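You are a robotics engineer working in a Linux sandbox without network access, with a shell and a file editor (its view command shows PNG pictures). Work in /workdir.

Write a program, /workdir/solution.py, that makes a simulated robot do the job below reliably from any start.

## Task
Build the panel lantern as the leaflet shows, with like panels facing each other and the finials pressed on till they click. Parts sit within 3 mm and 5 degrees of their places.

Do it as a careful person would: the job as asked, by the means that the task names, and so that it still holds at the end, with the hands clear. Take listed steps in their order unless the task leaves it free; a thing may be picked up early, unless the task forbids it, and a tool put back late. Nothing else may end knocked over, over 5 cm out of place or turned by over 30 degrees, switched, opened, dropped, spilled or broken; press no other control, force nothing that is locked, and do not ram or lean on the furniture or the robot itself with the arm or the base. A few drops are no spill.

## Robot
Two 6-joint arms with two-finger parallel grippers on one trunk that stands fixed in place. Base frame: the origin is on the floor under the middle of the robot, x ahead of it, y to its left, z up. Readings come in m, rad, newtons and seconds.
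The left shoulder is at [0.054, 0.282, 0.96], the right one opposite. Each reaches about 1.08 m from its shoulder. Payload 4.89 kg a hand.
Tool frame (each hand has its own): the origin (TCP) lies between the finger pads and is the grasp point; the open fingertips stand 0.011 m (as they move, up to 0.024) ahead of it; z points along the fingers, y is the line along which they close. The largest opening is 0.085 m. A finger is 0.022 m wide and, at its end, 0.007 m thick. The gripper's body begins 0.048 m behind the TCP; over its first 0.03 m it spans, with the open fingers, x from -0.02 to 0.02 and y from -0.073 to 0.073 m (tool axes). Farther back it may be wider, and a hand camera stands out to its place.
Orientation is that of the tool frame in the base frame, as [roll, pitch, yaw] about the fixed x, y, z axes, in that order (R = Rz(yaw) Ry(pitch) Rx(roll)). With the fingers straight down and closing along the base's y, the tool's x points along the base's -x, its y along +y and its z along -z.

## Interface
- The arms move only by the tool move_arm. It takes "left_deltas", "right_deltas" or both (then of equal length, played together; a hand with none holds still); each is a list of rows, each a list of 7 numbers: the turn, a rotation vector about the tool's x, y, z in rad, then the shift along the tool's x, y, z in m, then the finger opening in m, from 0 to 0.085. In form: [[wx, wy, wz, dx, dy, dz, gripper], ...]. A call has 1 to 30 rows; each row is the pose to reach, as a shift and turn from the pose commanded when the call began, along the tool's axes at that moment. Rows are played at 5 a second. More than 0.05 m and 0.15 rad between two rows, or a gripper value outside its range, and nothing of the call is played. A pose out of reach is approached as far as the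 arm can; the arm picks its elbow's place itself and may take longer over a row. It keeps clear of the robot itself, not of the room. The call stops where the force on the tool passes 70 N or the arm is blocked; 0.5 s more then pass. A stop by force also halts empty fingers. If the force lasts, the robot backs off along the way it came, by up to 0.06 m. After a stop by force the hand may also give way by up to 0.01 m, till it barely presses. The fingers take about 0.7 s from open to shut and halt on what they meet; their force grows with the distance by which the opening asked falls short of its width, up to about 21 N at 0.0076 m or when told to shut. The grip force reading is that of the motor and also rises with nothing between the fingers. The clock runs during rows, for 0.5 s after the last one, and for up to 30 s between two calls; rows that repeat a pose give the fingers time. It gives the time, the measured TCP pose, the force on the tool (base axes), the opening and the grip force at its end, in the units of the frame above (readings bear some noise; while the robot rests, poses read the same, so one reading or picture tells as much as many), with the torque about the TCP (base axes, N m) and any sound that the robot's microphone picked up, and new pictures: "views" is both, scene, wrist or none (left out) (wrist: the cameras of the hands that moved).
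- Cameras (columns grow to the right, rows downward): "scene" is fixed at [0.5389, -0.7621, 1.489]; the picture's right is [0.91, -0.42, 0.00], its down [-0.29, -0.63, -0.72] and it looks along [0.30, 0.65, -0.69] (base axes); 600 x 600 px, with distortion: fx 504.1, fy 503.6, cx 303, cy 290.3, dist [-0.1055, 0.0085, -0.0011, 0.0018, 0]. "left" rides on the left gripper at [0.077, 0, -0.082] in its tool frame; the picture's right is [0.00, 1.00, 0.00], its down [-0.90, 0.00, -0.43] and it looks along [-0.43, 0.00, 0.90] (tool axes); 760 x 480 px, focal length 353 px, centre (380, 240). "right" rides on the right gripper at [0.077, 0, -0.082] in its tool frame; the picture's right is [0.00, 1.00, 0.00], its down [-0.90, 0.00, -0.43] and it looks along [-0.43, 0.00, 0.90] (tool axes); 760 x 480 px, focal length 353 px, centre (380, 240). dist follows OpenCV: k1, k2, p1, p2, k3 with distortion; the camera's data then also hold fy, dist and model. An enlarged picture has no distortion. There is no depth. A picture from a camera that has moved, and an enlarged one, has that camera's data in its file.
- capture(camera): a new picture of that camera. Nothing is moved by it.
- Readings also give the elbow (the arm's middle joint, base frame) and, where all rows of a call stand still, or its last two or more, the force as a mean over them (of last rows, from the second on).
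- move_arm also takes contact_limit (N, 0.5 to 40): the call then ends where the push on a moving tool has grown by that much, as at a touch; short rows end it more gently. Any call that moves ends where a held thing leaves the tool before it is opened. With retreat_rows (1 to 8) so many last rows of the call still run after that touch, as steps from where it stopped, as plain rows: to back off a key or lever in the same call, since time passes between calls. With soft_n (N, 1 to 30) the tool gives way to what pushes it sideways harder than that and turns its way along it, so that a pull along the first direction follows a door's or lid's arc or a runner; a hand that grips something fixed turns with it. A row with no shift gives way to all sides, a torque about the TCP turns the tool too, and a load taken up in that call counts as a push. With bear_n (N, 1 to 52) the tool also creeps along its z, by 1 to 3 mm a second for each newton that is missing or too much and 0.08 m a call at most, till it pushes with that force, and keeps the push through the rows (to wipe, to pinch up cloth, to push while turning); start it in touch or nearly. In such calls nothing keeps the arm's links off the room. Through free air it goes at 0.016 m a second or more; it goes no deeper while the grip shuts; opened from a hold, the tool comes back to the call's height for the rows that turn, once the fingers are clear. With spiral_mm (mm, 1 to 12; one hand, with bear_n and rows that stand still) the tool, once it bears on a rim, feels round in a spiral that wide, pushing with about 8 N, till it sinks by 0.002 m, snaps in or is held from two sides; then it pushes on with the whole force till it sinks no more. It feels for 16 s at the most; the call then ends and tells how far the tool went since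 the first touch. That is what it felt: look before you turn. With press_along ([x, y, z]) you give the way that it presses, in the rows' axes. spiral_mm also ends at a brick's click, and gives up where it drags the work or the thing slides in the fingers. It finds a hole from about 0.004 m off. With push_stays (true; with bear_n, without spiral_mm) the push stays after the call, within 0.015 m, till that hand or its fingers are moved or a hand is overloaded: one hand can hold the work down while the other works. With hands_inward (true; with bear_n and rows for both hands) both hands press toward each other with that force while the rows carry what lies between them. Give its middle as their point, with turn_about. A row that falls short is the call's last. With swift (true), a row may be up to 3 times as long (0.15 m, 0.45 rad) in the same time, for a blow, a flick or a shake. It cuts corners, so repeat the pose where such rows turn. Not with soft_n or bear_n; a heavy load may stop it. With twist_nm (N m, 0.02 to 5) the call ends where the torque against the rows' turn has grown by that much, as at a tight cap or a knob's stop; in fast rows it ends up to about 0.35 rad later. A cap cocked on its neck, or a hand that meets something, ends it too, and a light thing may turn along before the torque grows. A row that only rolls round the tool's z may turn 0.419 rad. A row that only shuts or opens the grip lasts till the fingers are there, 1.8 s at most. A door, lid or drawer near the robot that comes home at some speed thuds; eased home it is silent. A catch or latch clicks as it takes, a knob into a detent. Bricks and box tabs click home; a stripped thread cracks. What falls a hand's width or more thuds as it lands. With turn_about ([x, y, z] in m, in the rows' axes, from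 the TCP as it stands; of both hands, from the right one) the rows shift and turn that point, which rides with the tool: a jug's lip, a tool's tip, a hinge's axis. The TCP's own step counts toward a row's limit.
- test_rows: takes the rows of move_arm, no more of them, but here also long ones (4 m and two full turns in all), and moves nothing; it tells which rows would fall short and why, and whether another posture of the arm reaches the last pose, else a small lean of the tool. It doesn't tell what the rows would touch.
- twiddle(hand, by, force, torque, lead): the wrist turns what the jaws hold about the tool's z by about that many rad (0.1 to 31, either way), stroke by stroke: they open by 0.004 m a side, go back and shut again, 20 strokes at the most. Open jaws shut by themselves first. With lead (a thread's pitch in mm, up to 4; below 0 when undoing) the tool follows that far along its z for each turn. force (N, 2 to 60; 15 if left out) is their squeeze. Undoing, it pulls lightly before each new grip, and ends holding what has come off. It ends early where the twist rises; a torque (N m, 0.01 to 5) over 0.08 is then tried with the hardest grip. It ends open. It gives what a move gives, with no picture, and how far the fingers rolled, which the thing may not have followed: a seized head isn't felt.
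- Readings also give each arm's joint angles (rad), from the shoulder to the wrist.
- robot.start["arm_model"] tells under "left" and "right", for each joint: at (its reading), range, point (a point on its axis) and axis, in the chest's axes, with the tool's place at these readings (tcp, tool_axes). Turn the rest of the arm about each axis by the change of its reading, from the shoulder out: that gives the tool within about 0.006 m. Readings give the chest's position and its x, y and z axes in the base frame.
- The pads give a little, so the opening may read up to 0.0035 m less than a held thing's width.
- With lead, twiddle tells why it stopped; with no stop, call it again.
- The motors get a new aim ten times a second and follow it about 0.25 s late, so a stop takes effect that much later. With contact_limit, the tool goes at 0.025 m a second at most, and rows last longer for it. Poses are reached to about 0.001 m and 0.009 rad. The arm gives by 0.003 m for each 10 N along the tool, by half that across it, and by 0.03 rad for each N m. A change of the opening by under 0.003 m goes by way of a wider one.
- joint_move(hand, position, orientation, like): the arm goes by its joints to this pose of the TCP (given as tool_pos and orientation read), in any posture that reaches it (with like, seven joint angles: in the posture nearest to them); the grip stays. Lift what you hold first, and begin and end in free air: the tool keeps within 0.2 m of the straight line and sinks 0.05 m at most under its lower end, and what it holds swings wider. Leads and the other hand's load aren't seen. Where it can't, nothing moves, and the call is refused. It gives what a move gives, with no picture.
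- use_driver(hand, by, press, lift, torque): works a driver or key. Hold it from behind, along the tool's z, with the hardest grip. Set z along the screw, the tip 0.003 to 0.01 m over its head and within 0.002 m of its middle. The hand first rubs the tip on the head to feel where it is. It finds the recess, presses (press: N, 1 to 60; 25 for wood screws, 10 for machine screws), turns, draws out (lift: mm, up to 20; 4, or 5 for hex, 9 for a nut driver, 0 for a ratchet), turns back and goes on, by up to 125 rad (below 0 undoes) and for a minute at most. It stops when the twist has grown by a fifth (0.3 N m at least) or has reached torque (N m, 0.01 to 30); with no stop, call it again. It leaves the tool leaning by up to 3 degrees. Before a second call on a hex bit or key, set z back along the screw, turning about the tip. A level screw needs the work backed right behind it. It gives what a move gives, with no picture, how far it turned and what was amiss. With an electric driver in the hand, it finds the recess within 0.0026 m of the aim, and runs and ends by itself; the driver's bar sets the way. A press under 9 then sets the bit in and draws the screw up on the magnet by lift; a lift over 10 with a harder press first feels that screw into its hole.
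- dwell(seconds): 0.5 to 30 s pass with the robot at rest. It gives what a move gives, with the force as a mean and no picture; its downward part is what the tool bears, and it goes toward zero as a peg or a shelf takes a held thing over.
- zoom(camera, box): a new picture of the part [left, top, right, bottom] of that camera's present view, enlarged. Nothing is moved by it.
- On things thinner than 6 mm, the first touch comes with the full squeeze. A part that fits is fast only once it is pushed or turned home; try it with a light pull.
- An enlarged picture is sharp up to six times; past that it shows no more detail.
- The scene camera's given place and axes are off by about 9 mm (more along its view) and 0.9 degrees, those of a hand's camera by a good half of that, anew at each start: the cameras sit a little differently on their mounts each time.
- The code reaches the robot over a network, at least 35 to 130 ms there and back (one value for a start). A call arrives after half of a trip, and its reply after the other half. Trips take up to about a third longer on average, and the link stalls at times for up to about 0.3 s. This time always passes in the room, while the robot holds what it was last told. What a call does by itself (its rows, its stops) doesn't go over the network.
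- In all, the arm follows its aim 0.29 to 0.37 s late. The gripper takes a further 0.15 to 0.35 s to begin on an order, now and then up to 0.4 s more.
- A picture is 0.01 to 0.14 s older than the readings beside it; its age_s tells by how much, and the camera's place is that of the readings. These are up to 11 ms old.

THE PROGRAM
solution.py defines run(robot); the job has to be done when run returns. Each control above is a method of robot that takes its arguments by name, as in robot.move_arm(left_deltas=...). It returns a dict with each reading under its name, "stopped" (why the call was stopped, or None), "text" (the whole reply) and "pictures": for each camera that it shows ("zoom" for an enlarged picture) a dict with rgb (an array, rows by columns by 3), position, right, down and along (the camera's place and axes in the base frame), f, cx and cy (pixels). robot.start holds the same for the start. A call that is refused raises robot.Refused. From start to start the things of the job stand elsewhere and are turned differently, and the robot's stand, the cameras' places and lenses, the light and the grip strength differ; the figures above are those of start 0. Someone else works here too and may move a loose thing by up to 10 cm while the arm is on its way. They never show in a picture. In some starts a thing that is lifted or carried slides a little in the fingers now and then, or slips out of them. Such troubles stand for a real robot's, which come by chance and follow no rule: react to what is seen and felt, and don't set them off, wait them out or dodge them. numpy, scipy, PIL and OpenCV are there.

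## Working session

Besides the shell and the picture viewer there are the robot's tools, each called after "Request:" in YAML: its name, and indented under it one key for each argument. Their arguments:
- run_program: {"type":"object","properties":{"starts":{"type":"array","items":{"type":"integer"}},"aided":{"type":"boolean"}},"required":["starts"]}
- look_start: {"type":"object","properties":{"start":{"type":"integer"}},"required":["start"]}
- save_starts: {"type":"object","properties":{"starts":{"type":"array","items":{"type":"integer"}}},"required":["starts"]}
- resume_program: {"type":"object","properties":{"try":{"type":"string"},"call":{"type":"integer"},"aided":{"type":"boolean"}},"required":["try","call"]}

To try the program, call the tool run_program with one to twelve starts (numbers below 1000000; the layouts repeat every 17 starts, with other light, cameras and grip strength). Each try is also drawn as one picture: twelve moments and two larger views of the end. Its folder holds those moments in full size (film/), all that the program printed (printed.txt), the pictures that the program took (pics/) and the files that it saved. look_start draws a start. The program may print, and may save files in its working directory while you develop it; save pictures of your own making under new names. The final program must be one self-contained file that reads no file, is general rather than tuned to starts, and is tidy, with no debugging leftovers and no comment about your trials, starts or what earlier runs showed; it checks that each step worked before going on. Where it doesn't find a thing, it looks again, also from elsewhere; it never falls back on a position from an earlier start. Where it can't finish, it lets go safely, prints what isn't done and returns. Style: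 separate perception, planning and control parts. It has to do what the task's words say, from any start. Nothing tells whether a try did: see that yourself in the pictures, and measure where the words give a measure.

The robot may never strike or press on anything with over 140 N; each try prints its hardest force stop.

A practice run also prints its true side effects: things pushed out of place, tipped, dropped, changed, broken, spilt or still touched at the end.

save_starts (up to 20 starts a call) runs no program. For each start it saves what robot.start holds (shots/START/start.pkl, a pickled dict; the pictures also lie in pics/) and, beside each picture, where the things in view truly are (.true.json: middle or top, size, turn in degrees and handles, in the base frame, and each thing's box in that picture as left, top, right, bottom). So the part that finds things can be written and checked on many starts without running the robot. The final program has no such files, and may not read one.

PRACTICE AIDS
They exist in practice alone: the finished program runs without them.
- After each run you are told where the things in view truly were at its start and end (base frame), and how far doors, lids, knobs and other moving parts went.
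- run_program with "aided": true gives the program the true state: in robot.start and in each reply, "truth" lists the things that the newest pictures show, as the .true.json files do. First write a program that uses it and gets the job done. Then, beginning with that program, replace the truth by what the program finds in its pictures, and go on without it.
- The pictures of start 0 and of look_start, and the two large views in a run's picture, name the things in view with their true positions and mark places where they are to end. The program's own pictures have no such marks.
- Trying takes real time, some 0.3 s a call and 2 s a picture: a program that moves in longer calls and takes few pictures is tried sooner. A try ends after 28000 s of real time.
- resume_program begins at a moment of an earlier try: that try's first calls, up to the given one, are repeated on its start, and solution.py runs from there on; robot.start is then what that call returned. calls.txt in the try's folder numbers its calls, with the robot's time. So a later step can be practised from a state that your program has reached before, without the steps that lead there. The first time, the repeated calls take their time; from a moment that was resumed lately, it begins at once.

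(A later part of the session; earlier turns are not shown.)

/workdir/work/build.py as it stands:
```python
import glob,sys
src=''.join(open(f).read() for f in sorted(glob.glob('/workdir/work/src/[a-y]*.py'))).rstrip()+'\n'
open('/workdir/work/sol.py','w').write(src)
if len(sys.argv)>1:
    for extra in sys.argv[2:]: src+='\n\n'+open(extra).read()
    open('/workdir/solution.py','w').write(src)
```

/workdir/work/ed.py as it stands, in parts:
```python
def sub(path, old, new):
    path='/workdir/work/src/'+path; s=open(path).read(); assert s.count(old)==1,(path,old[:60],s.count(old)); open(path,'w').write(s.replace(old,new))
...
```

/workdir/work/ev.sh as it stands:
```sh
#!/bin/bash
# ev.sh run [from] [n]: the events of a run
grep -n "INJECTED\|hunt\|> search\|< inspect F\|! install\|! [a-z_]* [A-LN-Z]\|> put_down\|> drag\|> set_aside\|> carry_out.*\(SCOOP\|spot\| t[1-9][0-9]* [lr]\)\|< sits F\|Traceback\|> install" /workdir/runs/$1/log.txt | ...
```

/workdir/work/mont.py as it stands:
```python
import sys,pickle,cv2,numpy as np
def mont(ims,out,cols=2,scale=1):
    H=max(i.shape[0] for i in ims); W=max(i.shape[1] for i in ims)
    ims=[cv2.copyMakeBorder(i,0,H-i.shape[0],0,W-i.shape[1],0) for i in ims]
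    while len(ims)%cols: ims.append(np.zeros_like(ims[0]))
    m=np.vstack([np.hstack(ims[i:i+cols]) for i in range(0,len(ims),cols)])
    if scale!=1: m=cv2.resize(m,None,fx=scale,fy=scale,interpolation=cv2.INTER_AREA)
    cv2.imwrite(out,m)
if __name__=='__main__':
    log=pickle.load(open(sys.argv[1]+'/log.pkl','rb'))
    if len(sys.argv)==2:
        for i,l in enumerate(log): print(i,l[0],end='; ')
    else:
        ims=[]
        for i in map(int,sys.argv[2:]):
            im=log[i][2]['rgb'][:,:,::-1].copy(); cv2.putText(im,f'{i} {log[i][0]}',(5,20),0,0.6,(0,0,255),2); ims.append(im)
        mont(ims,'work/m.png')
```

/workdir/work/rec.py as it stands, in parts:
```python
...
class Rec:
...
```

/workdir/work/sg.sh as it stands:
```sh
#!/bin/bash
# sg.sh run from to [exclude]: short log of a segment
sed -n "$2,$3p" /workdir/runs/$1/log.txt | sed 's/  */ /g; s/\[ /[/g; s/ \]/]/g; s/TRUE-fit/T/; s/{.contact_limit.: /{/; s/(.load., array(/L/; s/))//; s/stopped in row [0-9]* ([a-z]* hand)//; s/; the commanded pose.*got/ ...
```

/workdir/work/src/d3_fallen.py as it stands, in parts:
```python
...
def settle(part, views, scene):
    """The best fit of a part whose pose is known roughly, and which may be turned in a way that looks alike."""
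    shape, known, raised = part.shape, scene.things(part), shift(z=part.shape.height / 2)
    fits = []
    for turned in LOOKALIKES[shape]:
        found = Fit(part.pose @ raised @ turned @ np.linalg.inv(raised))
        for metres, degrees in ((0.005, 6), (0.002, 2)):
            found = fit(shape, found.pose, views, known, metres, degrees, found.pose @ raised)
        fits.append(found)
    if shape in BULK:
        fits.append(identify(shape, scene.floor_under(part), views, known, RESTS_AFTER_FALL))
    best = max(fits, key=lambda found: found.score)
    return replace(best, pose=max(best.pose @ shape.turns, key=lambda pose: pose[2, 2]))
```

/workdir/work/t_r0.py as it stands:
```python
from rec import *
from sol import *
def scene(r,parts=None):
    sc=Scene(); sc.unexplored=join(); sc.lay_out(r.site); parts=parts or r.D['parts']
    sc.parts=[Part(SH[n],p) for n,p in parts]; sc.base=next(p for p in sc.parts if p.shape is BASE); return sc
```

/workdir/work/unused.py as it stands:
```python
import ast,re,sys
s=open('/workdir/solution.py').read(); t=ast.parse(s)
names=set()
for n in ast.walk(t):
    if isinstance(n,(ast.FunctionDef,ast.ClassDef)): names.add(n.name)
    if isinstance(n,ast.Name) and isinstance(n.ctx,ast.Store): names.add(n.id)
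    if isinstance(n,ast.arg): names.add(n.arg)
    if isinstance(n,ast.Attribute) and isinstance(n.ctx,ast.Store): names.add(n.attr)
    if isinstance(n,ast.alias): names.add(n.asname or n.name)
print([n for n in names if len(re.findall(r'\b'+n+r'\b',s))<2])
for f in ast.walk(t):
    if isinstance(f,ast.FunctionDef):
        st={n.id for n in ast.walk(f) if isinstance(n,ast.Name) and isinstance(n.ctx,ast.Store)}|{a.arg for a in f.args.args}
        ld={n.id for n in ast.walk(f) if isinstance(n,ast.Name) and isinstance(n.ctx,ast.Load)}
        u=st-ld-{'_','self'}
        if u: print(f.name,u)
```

```bash
cd /workdir/work; python3 - <<'E'
from ed import *
sub('d3_fallen.py',"best = max(fits, key=lambda found: found.score)\n","best = max(fits, key=lambda found: found.score * found.count ** 0.2)  # a fit that explains more counts more\n")
E
grep -n "INJECTED\|slipped" ../runs/035_start372/log.txt | cut -c1-120; W=150 ./ev.sh 035_start372 5 80 | grep -v hunt | tail -32 | head -16;  W=140 ./sg.sh 035_start372 690 812 | grep -v "fit .* \(base\|post\)" | head -70
```

```text
139: 160.0     INJECTED drop of candle row 7 of 10
141: 164.0    ! insert Mishap('the candle slipped out of the fingers')
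176: 211.0   ! carry_out Mishap('the candle slipped out of the fingers')
177: 211.0  ! install Mishap('the candle slipped out of the fingers')
465: 508.4     INJECTED drop of post row 5 of 20
467: 512.6    ! insert Mishap('the post slipped out of the fingers')
509: 542.6   ! carry_out Mishap('the post slipped out of the fingers')
510: 542.6  ! install Mishap('the post slipped out of the fingers')
583: 634.9    ! insert Mishap('the blue panel slipped out of the fingers')
675: 800.9   ! carry_out Mishap('the blue panel slipped out of the fingers')
676: 800.9  ! install Mishap('the blue panel slipped out of the fingers')
1485:1468.5       ! feel_in Mishap('the blue panel slipped out of the fingers')
1486:1468.5      ! insert Mishap('the blue panel slipped out of the fingers')
115: 126.0 > install candle 0
139: 160.0 INJECTED drop of candle row 7 of 10
151: 177.8 < inspect False
152: 177.8 > search candle 1
177: 211.0 ! install ('the candle slipped out of the fingers')
245: 286.5 > install chimney 0
254: 294.1 > carry_out chimney@[-159 -483 -12] t90 right t45 c0.5 (0, 0)
454: 493.5 > install post 3
465: 508.4 INJECTED drop of post row 5 of 20
470: 516.6 > search post 1
510: 542.6 ! install ('the post slipped out of the fingers')
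570: 610.5 > install blue panel 0
586: 638.9 > search blue panel 2
676: 800.9 ! install ('the blue panel slipped out of the fingers')
690: 820.5 > install blue panel 0
809: 915.8 > put_down blue panel@[37 1 209] t0 left t55^ c4.6 (0, 0)
 820.5 > install blue panel 0
 820.5 > carry_out blue panel@[-19. 190. 33.] t0 left t55^ c4.6 (0,0)
 820.5 > pick blue panel@[-19. 190. 33.] t0 left t55^ c4.6 (0,0)
 824.8 #299 l 1 [-108. -98.3 182.] e [-0. 0.2 0.1] 0.18 F [0.4 -0.6 0.1] w20.4 sl81 
 836.5 #301 l 48 [-19.4 229.1 157.6] e [0.1 -0.9 -0.4] 0.25 F [0.5 -0.5 0.8] w20.4 sl116 
 836.5 fit 339 blue panel [99] 0.33/93 mid [-20.5 190. 33.5] d0 [0.5 0. 0.] tilt1.5 T [-1.6 0.2 1.3] t3
 836.5 fit 340 blue panel [99] 0.56/73 mid [-24.2 189.8 33.5] d0 [-4.5 -0.5 0.] tilt0.4 T [2.2 0.5 1.3] t3
 840.5 #303 l 14 [-23.7 202.9 105.1] e [0.9 0.6 0.3] 0.23 F [-0.4 -0.2 0.1] w20.4 sl133 {4} 
 846.3 #304 l 1 [-22.9 203.1 105.4] e [1.3 0.6 0.5] 0.58 F [3. 0.2 -0.2] w5.3 sl134 
 849.6 #305 l 12 [-23.9 202.4 153.4] e [0.3 -0.2 0.5] 0.24 F [-0.1 1. -1.2] w4.6 sl125 {10} L[-23.5,188.8,22.] 
 849.6 > insert blue panel@[-24. 189. 82.] t0 left t55^ c4.6 (0,0)
 852.6 #306 l 10 [35.3 13.8 280.6] e [-0.6 0.2 0.2] 0.16 F [0.8 -0.6 -0.7] w4.6 sl32 L[35.2,0.9,149.2] 
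 856.8 #307 r 15 [-105.4 -68.3 265.6] e [-0.2 0.2 0.8] 0.35 F [0.2 0.3 0.] w85.0 sl256 
 856.8 > measure left
 856.8 fit 347 blue panel [100,101] 0.65/182 mid [35.4 1.4 208.9] d0 [0.3 0.8 0.2] tilt0.3 T [-1.4 -0.1 1.9] t0
 856.8 fit 348 blue panel [100,101] 0.65/182 mid [35.4 1.4 208.9] d0 [0.3 0.8 2.2] tilt0.3 T [-1.4 -0.1 1.9] t0
 856.8 fit 349 blue panel [100,101] 0.46/188 mid [36. 1.8 202.3] d0 [1.7 1.8 3.7] tilt1.3 T [-2. -0.5 8.5] t0
 856.8 fit 350 blue panel [100,101] 0.38/196 mid [35.9 1.9 188.9] d0 [2.1 2.3 -1.8] tilt1.9 T [-1.9 -0.6 22.] t0
 856.8 fit 351 blue panel [100,101] 0.34/194 mid [34. 0.7 179.3] d0 [-1.5 -0.1 -3.4] tilt0.3 T [-0.1 0.6 31.5] t0
 859.3 #310 l 1 [36.1 13.9 280.6] e [-0.1 0.9 0.5] 0.09 F [0.3 0.8 -0.4] w4.6 sl35 L[36.2,0.8,149.5] 
 860.6 #311 l 2 [58.1 13. 279.9] e [-0.1 -0. -0.2] 0.09 F [0.6 0. 0.7] w4.6 sl14 L[58.2,-0.1,148.8] 
 860.6 > feel_in left
 862.0 #312 l 15 [57.8 13.2 274.] e [-0.4 0.2 25.9] 0.09 F [-0.6 0.2 -0.8] w4.6 sl16 {2} L[57.9,0.1,142.9] : touch
 862.0 < feel_in False
 864.1 #313 l 6 [36.5 13.5 281.2] e [0.3 0.5 1.1] 0.16 F [0.2 0. 0.6] w4.6 sl35 L[36.8,0.4,150.1] 
 869.7 #314 r 22 [-69.3 -8.5 201.2] e [0.1 -0.4 0.5] 0.35 F [-0.9 0.6 0.1] w85.0 sl179 
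 869.7 > measure left
 869.7 fit 358 blue panel [102,103] 0.64/169 mid [36.8 1.3 210.2] d0 [0.3 1.5 0.6] tilt0.6 T [-0.8 -1. 0.7] t1
 869.7 fit 359 blue panel [102,103] 0.64/168 mid [36.8 1.4 210.1] d0 [0.5 1.4 2.5] tilt0.6 T [-0.8 -1.1 0.7] t1
 869.7 fit 360 blue panel [102,103] 0.64/169 mid [36.9 1.3 210.1] d0 [0.6 1.3 10.5] tilt0.7 T [-0.9 -1. 0.8] t1
 869.7 fit 361 blue panel [102,103] 0.39/171 mid [36.2 1.5 191.3] d0 [-0.7 1.7 -0.3] tilt0.5 T [-0.2 -1.2 19.5] t1
 869.7 fit 362 blue panel [102,103] 0.36/169 mid [36. 1.6 183.2] d0 [-0.8 1.7 -0.4] tilt0.5 T [-0. -1.3 27.7] t1
 871.9 #317 l 1 [37.5 13.4 279.8] e [0. 0. 0.4] 0.26 F [-0.5 0.3 -0.7] w4.6 sl34 L[37.9,0.4,149.4] 
 873.2 #318 l 2 [59.4 13. 279.8] e [-0.1 -0.4 0.4] 0.26 F [0.3 0.7 -0.5] w4.6 sl13 L[59.8,0.,149.4] 
 873.2 > feel_in left
 874.6 #319 l 15 [60.3 13. 274.] e [0.8 -0.4 26.6] 0.21 F [0.1 -0.4 0.6] w4.6 sl14 {2} L[60.6,0.3,143.6] : touch
 874.6 < feel_in False
 876.5 #320 l 5 [37.9 13.4 279.] e [0.4 0. -0.4] 0.26 F [-0.3 -0.4 -0.8] w4.6 sl34 L[38.2,0.5,148.6] 
 883.7 #321 r 28 [26.1 -105.4 226.4] e [0. -0.6 1.] 0.42 F [0.8 0.9 0.6] w85.0 sl78 
 883.7 > measure left
 883.7 fit 369 blue panel [104,105] 0.59/171 mid [38.5 -0.5 206.9] d0 [0.8 -2.1 -1.2] tilt1.1 T [-1.5 0.8 1.9] t0
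 883.7 fit 370 blue panel [104,105] 0.63/173 mid [38.2 -2. 205.6] d0 [0.7 -5.2 -0.4] tilt2.7 T [-1.2 2.3 3.2] t0
 883.7 fit 371 blue panel [104,105] 0.64/174 mid [38.2 -2.3 205.2] d0 [0.8 -6. 7.2] tilt3.2 T [-1.2 2.6 3.7] t0
 883.7 fit 372 blue panel [104,105] 0.55/174 mid [37.4 0.2 193.5] d0 [-0.6 -1.8 3.4] tilt1.4 T [-0.4 0.1 15.3] t0
 883.7 fit 373 blue panel [104,105] 0.52/180 mid [36.2 5.3 182.8] d0 [-2.3 5.4 0.7] tilt0.7 T [2.8 6.9 25.1] t0
 886.2 #324 l 1 [37.1 14.5 280.6] e [0.6 0.4 -0.4] 0.41 F [0. 0.5 -1.4] w4.6 sl33 L[37.2,0.8,148.9] 
 887.5 #325 l 2 [57.7 13.8 281.1] e [-0.8 -0.3 0.1] 0.20 F [-0.1 -0.3 -0.6] w4.6 sl12 L[58.,1.3,149.3] 
 887.5 > feel_in left
 889.0 #326 l 15 [58.1 13.7 272.9] e [-0.4 -0.4 23.9] 0.31 F [-0.5 0.2 0.] w4.6 sl15 {2} L[58.6,1.4,141.] : touch
 889.0 < feel_in False
 891.1 #327 l 6 [36.2 14.3 280.9] e [-0.3 0.2 -0.1] 0.20 F [-0.5 0.1 -0.6] w4.6 sl33 L[36.5,1.8,149.1] 
 895.7 #328 r 17 [-1.9 -107.9 201.1] e [0.2 -0.5 0.4] 0.42 F [-0.8 0.4 -0.2] w85.0 sl156 
 895.7 > measure left
 895.7 fit 380 blue panel [106,107] 0.66/166 mid [35.9 4.1 209.7] d0 [-1.1 3.7 1.2] tilt1.5 T [-0.9 -1.8 1.1] t2
 895.7 fit 381 blue panel [106,107] 0.66/166 mid [35.9 4.1 209.8] d0 [-1.1 3.7 3.2] tilt1.5 T [-0.9 -1.8 1.1] t2
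 895.7 fit 382 blue panel [106,107] 0.44/168 mid [36.1 4.5 201.] d0 [-0.3 4.6 2.4] tilt1.8 T [-1.1 -2.2 9.9] t2
 895.7 fit 383 blue panel [106,107] 0.41/169 mid [36.3 5. 191.4] d0 [0.8 5.7 0.9] tilt2.6 T [-1.3 -2.7 19.4] t2
 895.7 fit 384 blue panel [106,107] 0.37/191 mid [36. 5.2 179.1] d0 [0.9 6.1 -3.4] tilt2.9 T [-1.1 -2.9 31.7] t2
 898.3 #331 l 1 [36.2 13.3 279.4] e [-0.3 -0.4 -0.2] 0.05 F [-0.3 -0.1 -1.1] w4.6 sl34 L[36.2,1.2,149.] 
 899.6 #332 l 2 [59.1 13.7 279.3] e [0.6 -0. -0.3] 0.11 F [-0.7 -0.7 -0.7] w4.6 sl12 L[59.1,1.6,148.9] 
 899.6 > feel_in left
 901.0 #333 l 15 [58.8 13.7 273.7] e [0.3 -0. 26.1] 0.11 F [0.1 0.7 -0.3] w4.6 sl14 {2} L[58.8,1.6,143.3] : touch
 901.0 < feel_in False
 902.9 #334 l 5 [36.3 14.1 280.] e [-0.2 0.4 0.4] 0.05 F [0.4 0.3 -1.] w4.6 sl34 L[36.3,2.,149.6] 
 908.3 #335 r 19 [-54.2 -8.7 230.8] e [0.1 -0.7 0.6] 0.30 F [0.1 -0.1 0.8] w85.0 sl161 
 908.3 > measure left
 908.3 fit 391 blue panel [108,109] 0.65/173 mid [36.4 1.3 208.8] d0 [-0.1 -0.6 -0.4] tilt0.1 T [-0.4 -0. 1.1] t0
 908.3 fit 392 blue panel [108,109] 0.64/174 mid [36.3 1.2 208.7] d0 [-0. -0.7 1.6] tilt0.1 T [-0.4 0.1 1.1] t0
 908.3 fit 393 blue panel [108,109] 0.64/173 mid [36.4 1.3 208.7] d0 [0. -0.6 9.6] tilt0.1 T [-0.4 0. 1.1] t0
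 908.3 fit 394 blue panel [108,109] 0.43/188 mid [37. 1. 195.9] d0 [1.9 -1.4 4.8] tilt1.2 T [-1.1 0.2 14.] t0
```

```bash
cd /workdir/work; W=150 ./sg.sh 035_start372 570 690 "fit .* \(base\|post\)" | grep -v "^ *[0-9.]* fit" | head -50; python3 - <<'E'
from rec import *
r=Rec('035_start372')
mont([cv2.imread(r.dir+'/v/%03d.png'%i) for i in (78,79,80,99,100,101)],'m.png',3,0.6)
E
grep -h "^ *[0-9.]* *#.* 1 rows.*" ../runs/03[345]*/log.txt | head -0; for f in ../runs/03[45]*/log.txt; do grep -A0 "contact_limit.: 10" $f | grep -o " w[0-9.-]* " ; done | awk '{w=substr($1,2); if(w<8) print w}' | sort -n | uniq -c | tr '\n' ';'
```

```text
 610.5 > install blue panel 0
 610.5 > carry_out blue panel@[46. 190. 34.] t0 left t55 c4.6 (0,0)
 610.5 > pick blue panel@[46. 190. 34.] t0 left t55 c4.6 (0,0)
 616.8 #230 l 1 [-86.5 59. 163.9] e [0.1 0.2 -0.2] 0.20 F [0.2 -0.3 0.] w20.0 sl252 
 622.9 #231 l 25 [45.7 230.2 158.] e [0.2 0.2 -0.] 0.07 F [-0.6 0.1 -0.1] w20.0 sl53 
 626.9 #233 l 14 [47.2 201.2 105.] e [0.2 -1. 0.2] 0.32 F [-0.6 -0.2 -0.2] w20.0 sl60 {4} 
 628.4 #234 l 1 [47. 201.2 105.] e [-0.1 -0.6 0.1] 0.21 F [-0.9 0.7 0.3] w2.3 sl60 
 631.6 #235 l 12 [47.4 202.2 152.9] e [0.3 0.3 0.] 0.26 F [0.8 -0.1 -0.9] w2.3 sl53 {10} L[46.2,190.9,22.] 
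 631.6 > insert blue panel@[47. 191. 81.] t0 left t55 c4.6 (0,0)
 634.9 #236 l 14 [24.7 128.5 278.6] e [-11.1 116.7 -1.4] 0.90 F [-0.3 0.7 -1.8] w0.0 sl46 : the held thing left the tool; the commanded pose is now th
 634.9 ! insert Mishap('the blue panel slipped out of the fingers')
 636.4 #237 l 1 [24.2 128. 278.6] e [-0.5 -0.5 0.] 0.16 F [-0.9 1.1 0.1] w20.3 sl46 
 638.9 #238 l 8 [24.4 155.9 332.3] e [-1. 0.1 0.3] 0.24 F [0.4 0. 0.2] w20.3 sl25 
 638.9 > search blue panel 2
 641.6 #239 l 8 [-65. 270. 245.7] e [-0.8 -0.5 0.4] 0.35 F [-0.9 -0.9 0.] w20.3 sl171 
 643.5 #240 l 1 [-65. 269.9 245.7] e [-0.5 -0.4 0.2] 0.32 F [0.9 0.7 -1.] w84.7 sl170 
 649.1 #242 l 22 [5.6 95.5 184.1] e [-0.9 -0.1 0.6] 0.23 F [-0.4 0.1 -0.4] w84.7 sl51 
 649.1 > track_down blue panel
 649.1 hunt 4 blue panel@[-40. -101. 83.] t119 [70,71] vote 0.00 T [17.9 291.6 -48.3] t3
 657.5 #244 l 6 [73.8 121.4 174.3] e [0.4 -0. -0.2] 0.17 F [-0.7 -0.3 -0.3] w84.7 sl72 
 665.2 #247 l 29 [78.6 187.5 162.5] e [0. 0.3 -0.1] 0.30 F [0.2 0.4 -0.5] w84.7 sl75 
 665.2 > track_down blue panel
 665.2 hunt 5 blue panel@[-12. 247. 48.] t153 [72,73] vote 0.07 T [-1.9 -44.7 -12.9] t8
 671.9 #249 l 4 [-16.2 265.7 211.8] e [-0.9 0.8 -0.1] 0.10 F [0.2 1.1 0.5] w84.7 sl84 
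 675.5 #251 l 12 [-27.1 143.6 176.] e [0.6 -0.7 -0.1] 0.20 F [0. -0.8 0.1] w84.7 sl58 
 679.1 #253 l 12 [-0.3 311.3 199.3] e [0.4 -0.1 -0.1] 0.31 F [1.4 0.6 -0.3] w84.7 sl59 
 679.1 hunt 6 blue panel@[-13. 201. 42.] t172 [72,73,74,75,76] vote 0.04 T [-0.9 1.7 -7.4] t8
 691.4 #255 l 6 [-110.5 215.1 171.3] e [-0.1 0.5 -0.2] 0.38 F [0.3 -0.6 0.2] w84.7 sl174 
 695.3 #257 l 13 [-182. -8. 155.1] e [-1.2 -0.6 -0.1] 0.22 F [0.3 -0.6 -0.5] w84.7 sl157 
 695.3 > track_down blue panel
 695.3 hunt 7 blue panel@[-16. 304. 54.] t103 [77,78] vote 0.03 T [1.7 -101.3 -19.2] t8
 705.7 #259 l 19 [33.2 319.8 142.8] e [0.1 0.2 -0.5] 0.11 F [0.1 -0.4 1.4] w84.7 sl169 
 709.0 #261 l 11 [89.8 272.2 143.5] e [0.4 -0.2 0.1] 0.11 F [-0.3 -0.6 0.] w84.7 sl36 
 709.0 > track_down blue panel
 709.0 hunt 8 blue panel@[-28. 267. 50.] t62 [79,80] vote 0.00 T [13.9 -64.8 -15.6] t8
 716.4 #263 l 8 [-136.2 262.6 155.3] e [0.4 0.6 0.2] 0.26 F [-0.4 0.1 -0.6] w84.7 sl189 
 721.6 #265 l 20 [-191.2 467.8 175.3] e [0.3 0.6 0.8] 0.33 F [-0.5 -0.1 0.4] w84.7 sl261 
 721.6 > track_down blue panel
 721.6 hunt 9 blue panel@[36. 557. 41.] t137 [81,82] vote 0.00 T [-49.7 -355. -6.2] t8
 728.6 #267 r 10 [43.5 -204.5 161.] e [-0.1 -0.8 1.4] 0.08 F [-0.1 0.4 0.5] w85.0 sl100 
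 733.8 #269 r 20 [83.9 -205.2 174.] e [0.8 -0.6 -0.5] 0.28 F [-0.6 0.4 0.7] w85.0 sl59 
 733.8 > track_down blue panel
 733.8 hunt 10 blue panel@[330. -88. 104.] t51 [83,84] vote 0.00 T [-351.8 278.7 -69.4] t3
 740.8 #271 r 7 [-104.2 -155.3 195.9] e [-0.6 -0.6 0.5] 0.24 F [-0.6 0.1 0.3] w85.0 sl88 
 746.5 #273 r 21 [-226.1 -202.7 171.2] e [0.3 0.8 -0.3] 0.08 F [-0.7 0.4 -0.6] w85.0 sl209 
 746.5 > track_down blue panel
 746.5 hunt 11 blue panel@[77. -275. 60.] t136 [85,86] vote 0.00 T [-99.3 465.6 -25.3] t3
 753.7 #275 r 11 [37.7 -447. 158.4] e [0.5 1.1 -1.2] 0.30 F [0. -0.1 -0.8] w85.0 sl145 
 759.6 #277 r 24 [89.2 -328.6 143.5] e [0.3 0. 0.2] 0.27 F [-0.8 -0.3 -0.6] w85.0 sl48 
 759.6 > track_down blue panel
      2 0.0;      5 0.2;      4 2.0;      5 2.1;      6 2.2;     17 2.3;     27 2.4;     24 2.5;      9 2.6;      3 2.7;      1 2.8;      1 4.6;      1 17.1;      1 17.4;      7 17.5;      6 17.6;      7 17.7;      9 17.8;     18 17.9;     31 18.0;     18 18.1;      9 18.2;      5 18.3;      1 18.4;      1 19.2;      4 19.3;     12 19.4;     15 19.5;     14 19.6;     14 19.7;      6 19.8;      4 19.9;      5 20.0;      3 20.1;      1 20.2;      3 32.6;      3 32.7;      6 32.8;      5 32.9;      3 33.0;      3 37.0;      3 37.1;      6 37.2;      2 37.3;      2 37.4;      6 37.5;      5 37.6;      2 37.7;      3 37.8;      1 37.9;      4 49.9;      2 50.0;      3 50.1;      3 50.3;      2 50.4;      3 50.5;      3 50.6;      2 50.7;      4 50.8;      2 50.9;      1 51.0;      1 51.1;
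```

View /workdir/work/m.png

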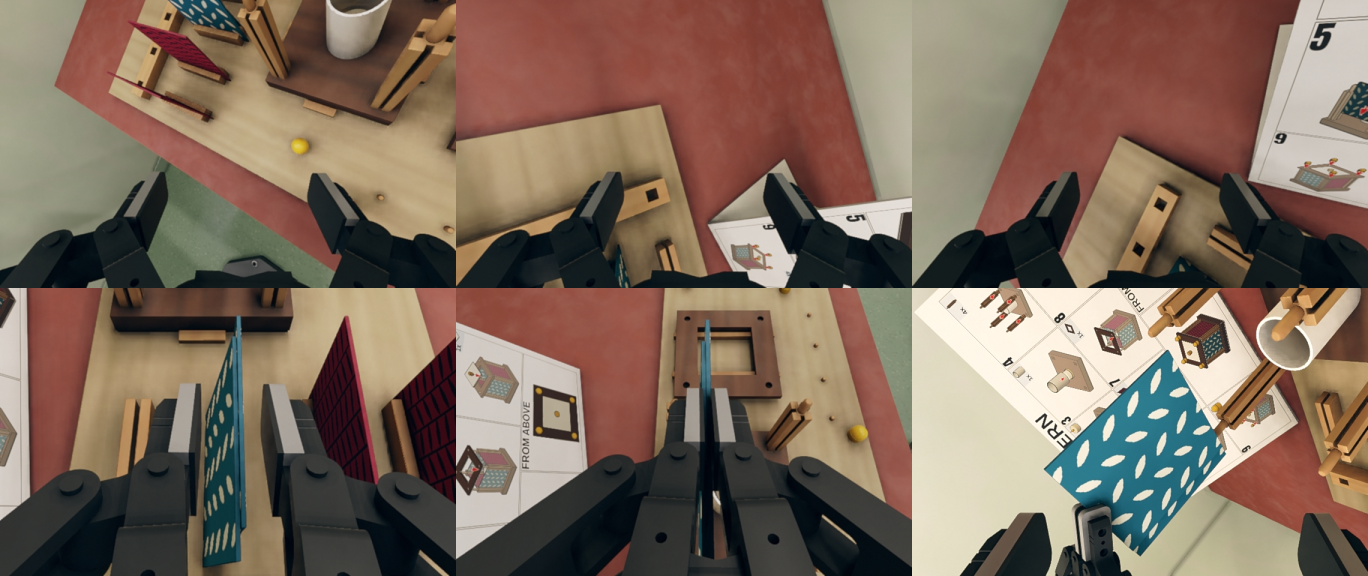

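```bash
cd /workdir/work; python3 build.py x; (python3 t_hunt.py 035_start360 4 5; python3 t_hunt.py 034_start315 0 5) > o1.txt & python3 t_hunt.py 035_start364 2 3; python3 t_hunt.py 034_start313 1; wait; cat o1.txt; python3 unused.py; grep -n -i "debug\|trial\|start [0-9]\|run [0-9]\|truth\|open(\|pickle\|TODO" ../solution.py; wc -l ../solution.py; cp ../solution.py solution_036.py; cp -r src src_036
```

```text
035_start364 2 diffuser 2 vote 0.63 [-14.  -6.  35.] t17 | fit 0.46/49 [-10.4   8.6  35.3] t168 true 10 16.5s 1.8s
035_start364 3 diffuser 5 vote 0.84 [10.  4. -4.] t7 | fit 0.78/837 [0.7 0.8 2.2] t10 true 10 21.6s 3.6s
034_start313 1 candle 5 vote 0.41 [12. -2.  3.] t103 | fit 0.80/346 [ 0.2 -0.9 -0.5] t0 true 0 16.1s 3.0s
035_start360 4 diffuser 2 vote 0.63 [-2.  6. 19.] t168 | fit 0.68/347 [-0.2  0.2  2.4] t12 true 12 14.5s 2.1s
035_start360 5 diffuser 5 vote 0.74 [ 6. -2.  1.] t7 | fit 0.74/875 [-0.3  0.3  2.4] t12 true 12 21.0s 4.5s
034_start315 0 candle 2 vote 0.10 [ 7. -3. -5.] t156 | fit 0.73/118 [ 1.9 -0.4  2.3] t129 true 131 8.4s 4.0s
034_start315 5 candle 2 vote 0.27 [ 8. -0. -6.] t125 | fit 0.70/155 [0.3 0.2 1.1] t134 true 131 7.6s 2.7s
[]
714:        trials = np.vstack([steps, share * rng.normal(size=(2500, 6)) * rng.uniform(0.5, 1.5, (2500, 1))])
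719:        cells = np.clip(np.rint(trials @ edges.slopes[some].T * (10 / (spread[some] + 1e-9)) + 40), 0, 80)
720:        votes = table[np.arange(len(some)), cells.astype(int)].mean(1) - 0.004 * np.sum((trials + so_far) ** 2, 1)
721:        steps = np.vstack([steps, trials[np.argsort(-votes)[:15]]])
838:        trials = np.vstack([best, best + spread * rng.normal(size=(1500, 3))])
839:        poses = scene.site @ displacement(np.insert(trials, [2, 2, 2], [TABLE_LEVEL, 0, 0], axis=1))
843:        best, spread = trials[votes.argmax()], 0.4 * spread
993:    in the views, and its vote. Trial poses are bred against ever sharper pictures."""
2203 ../solution.py
```

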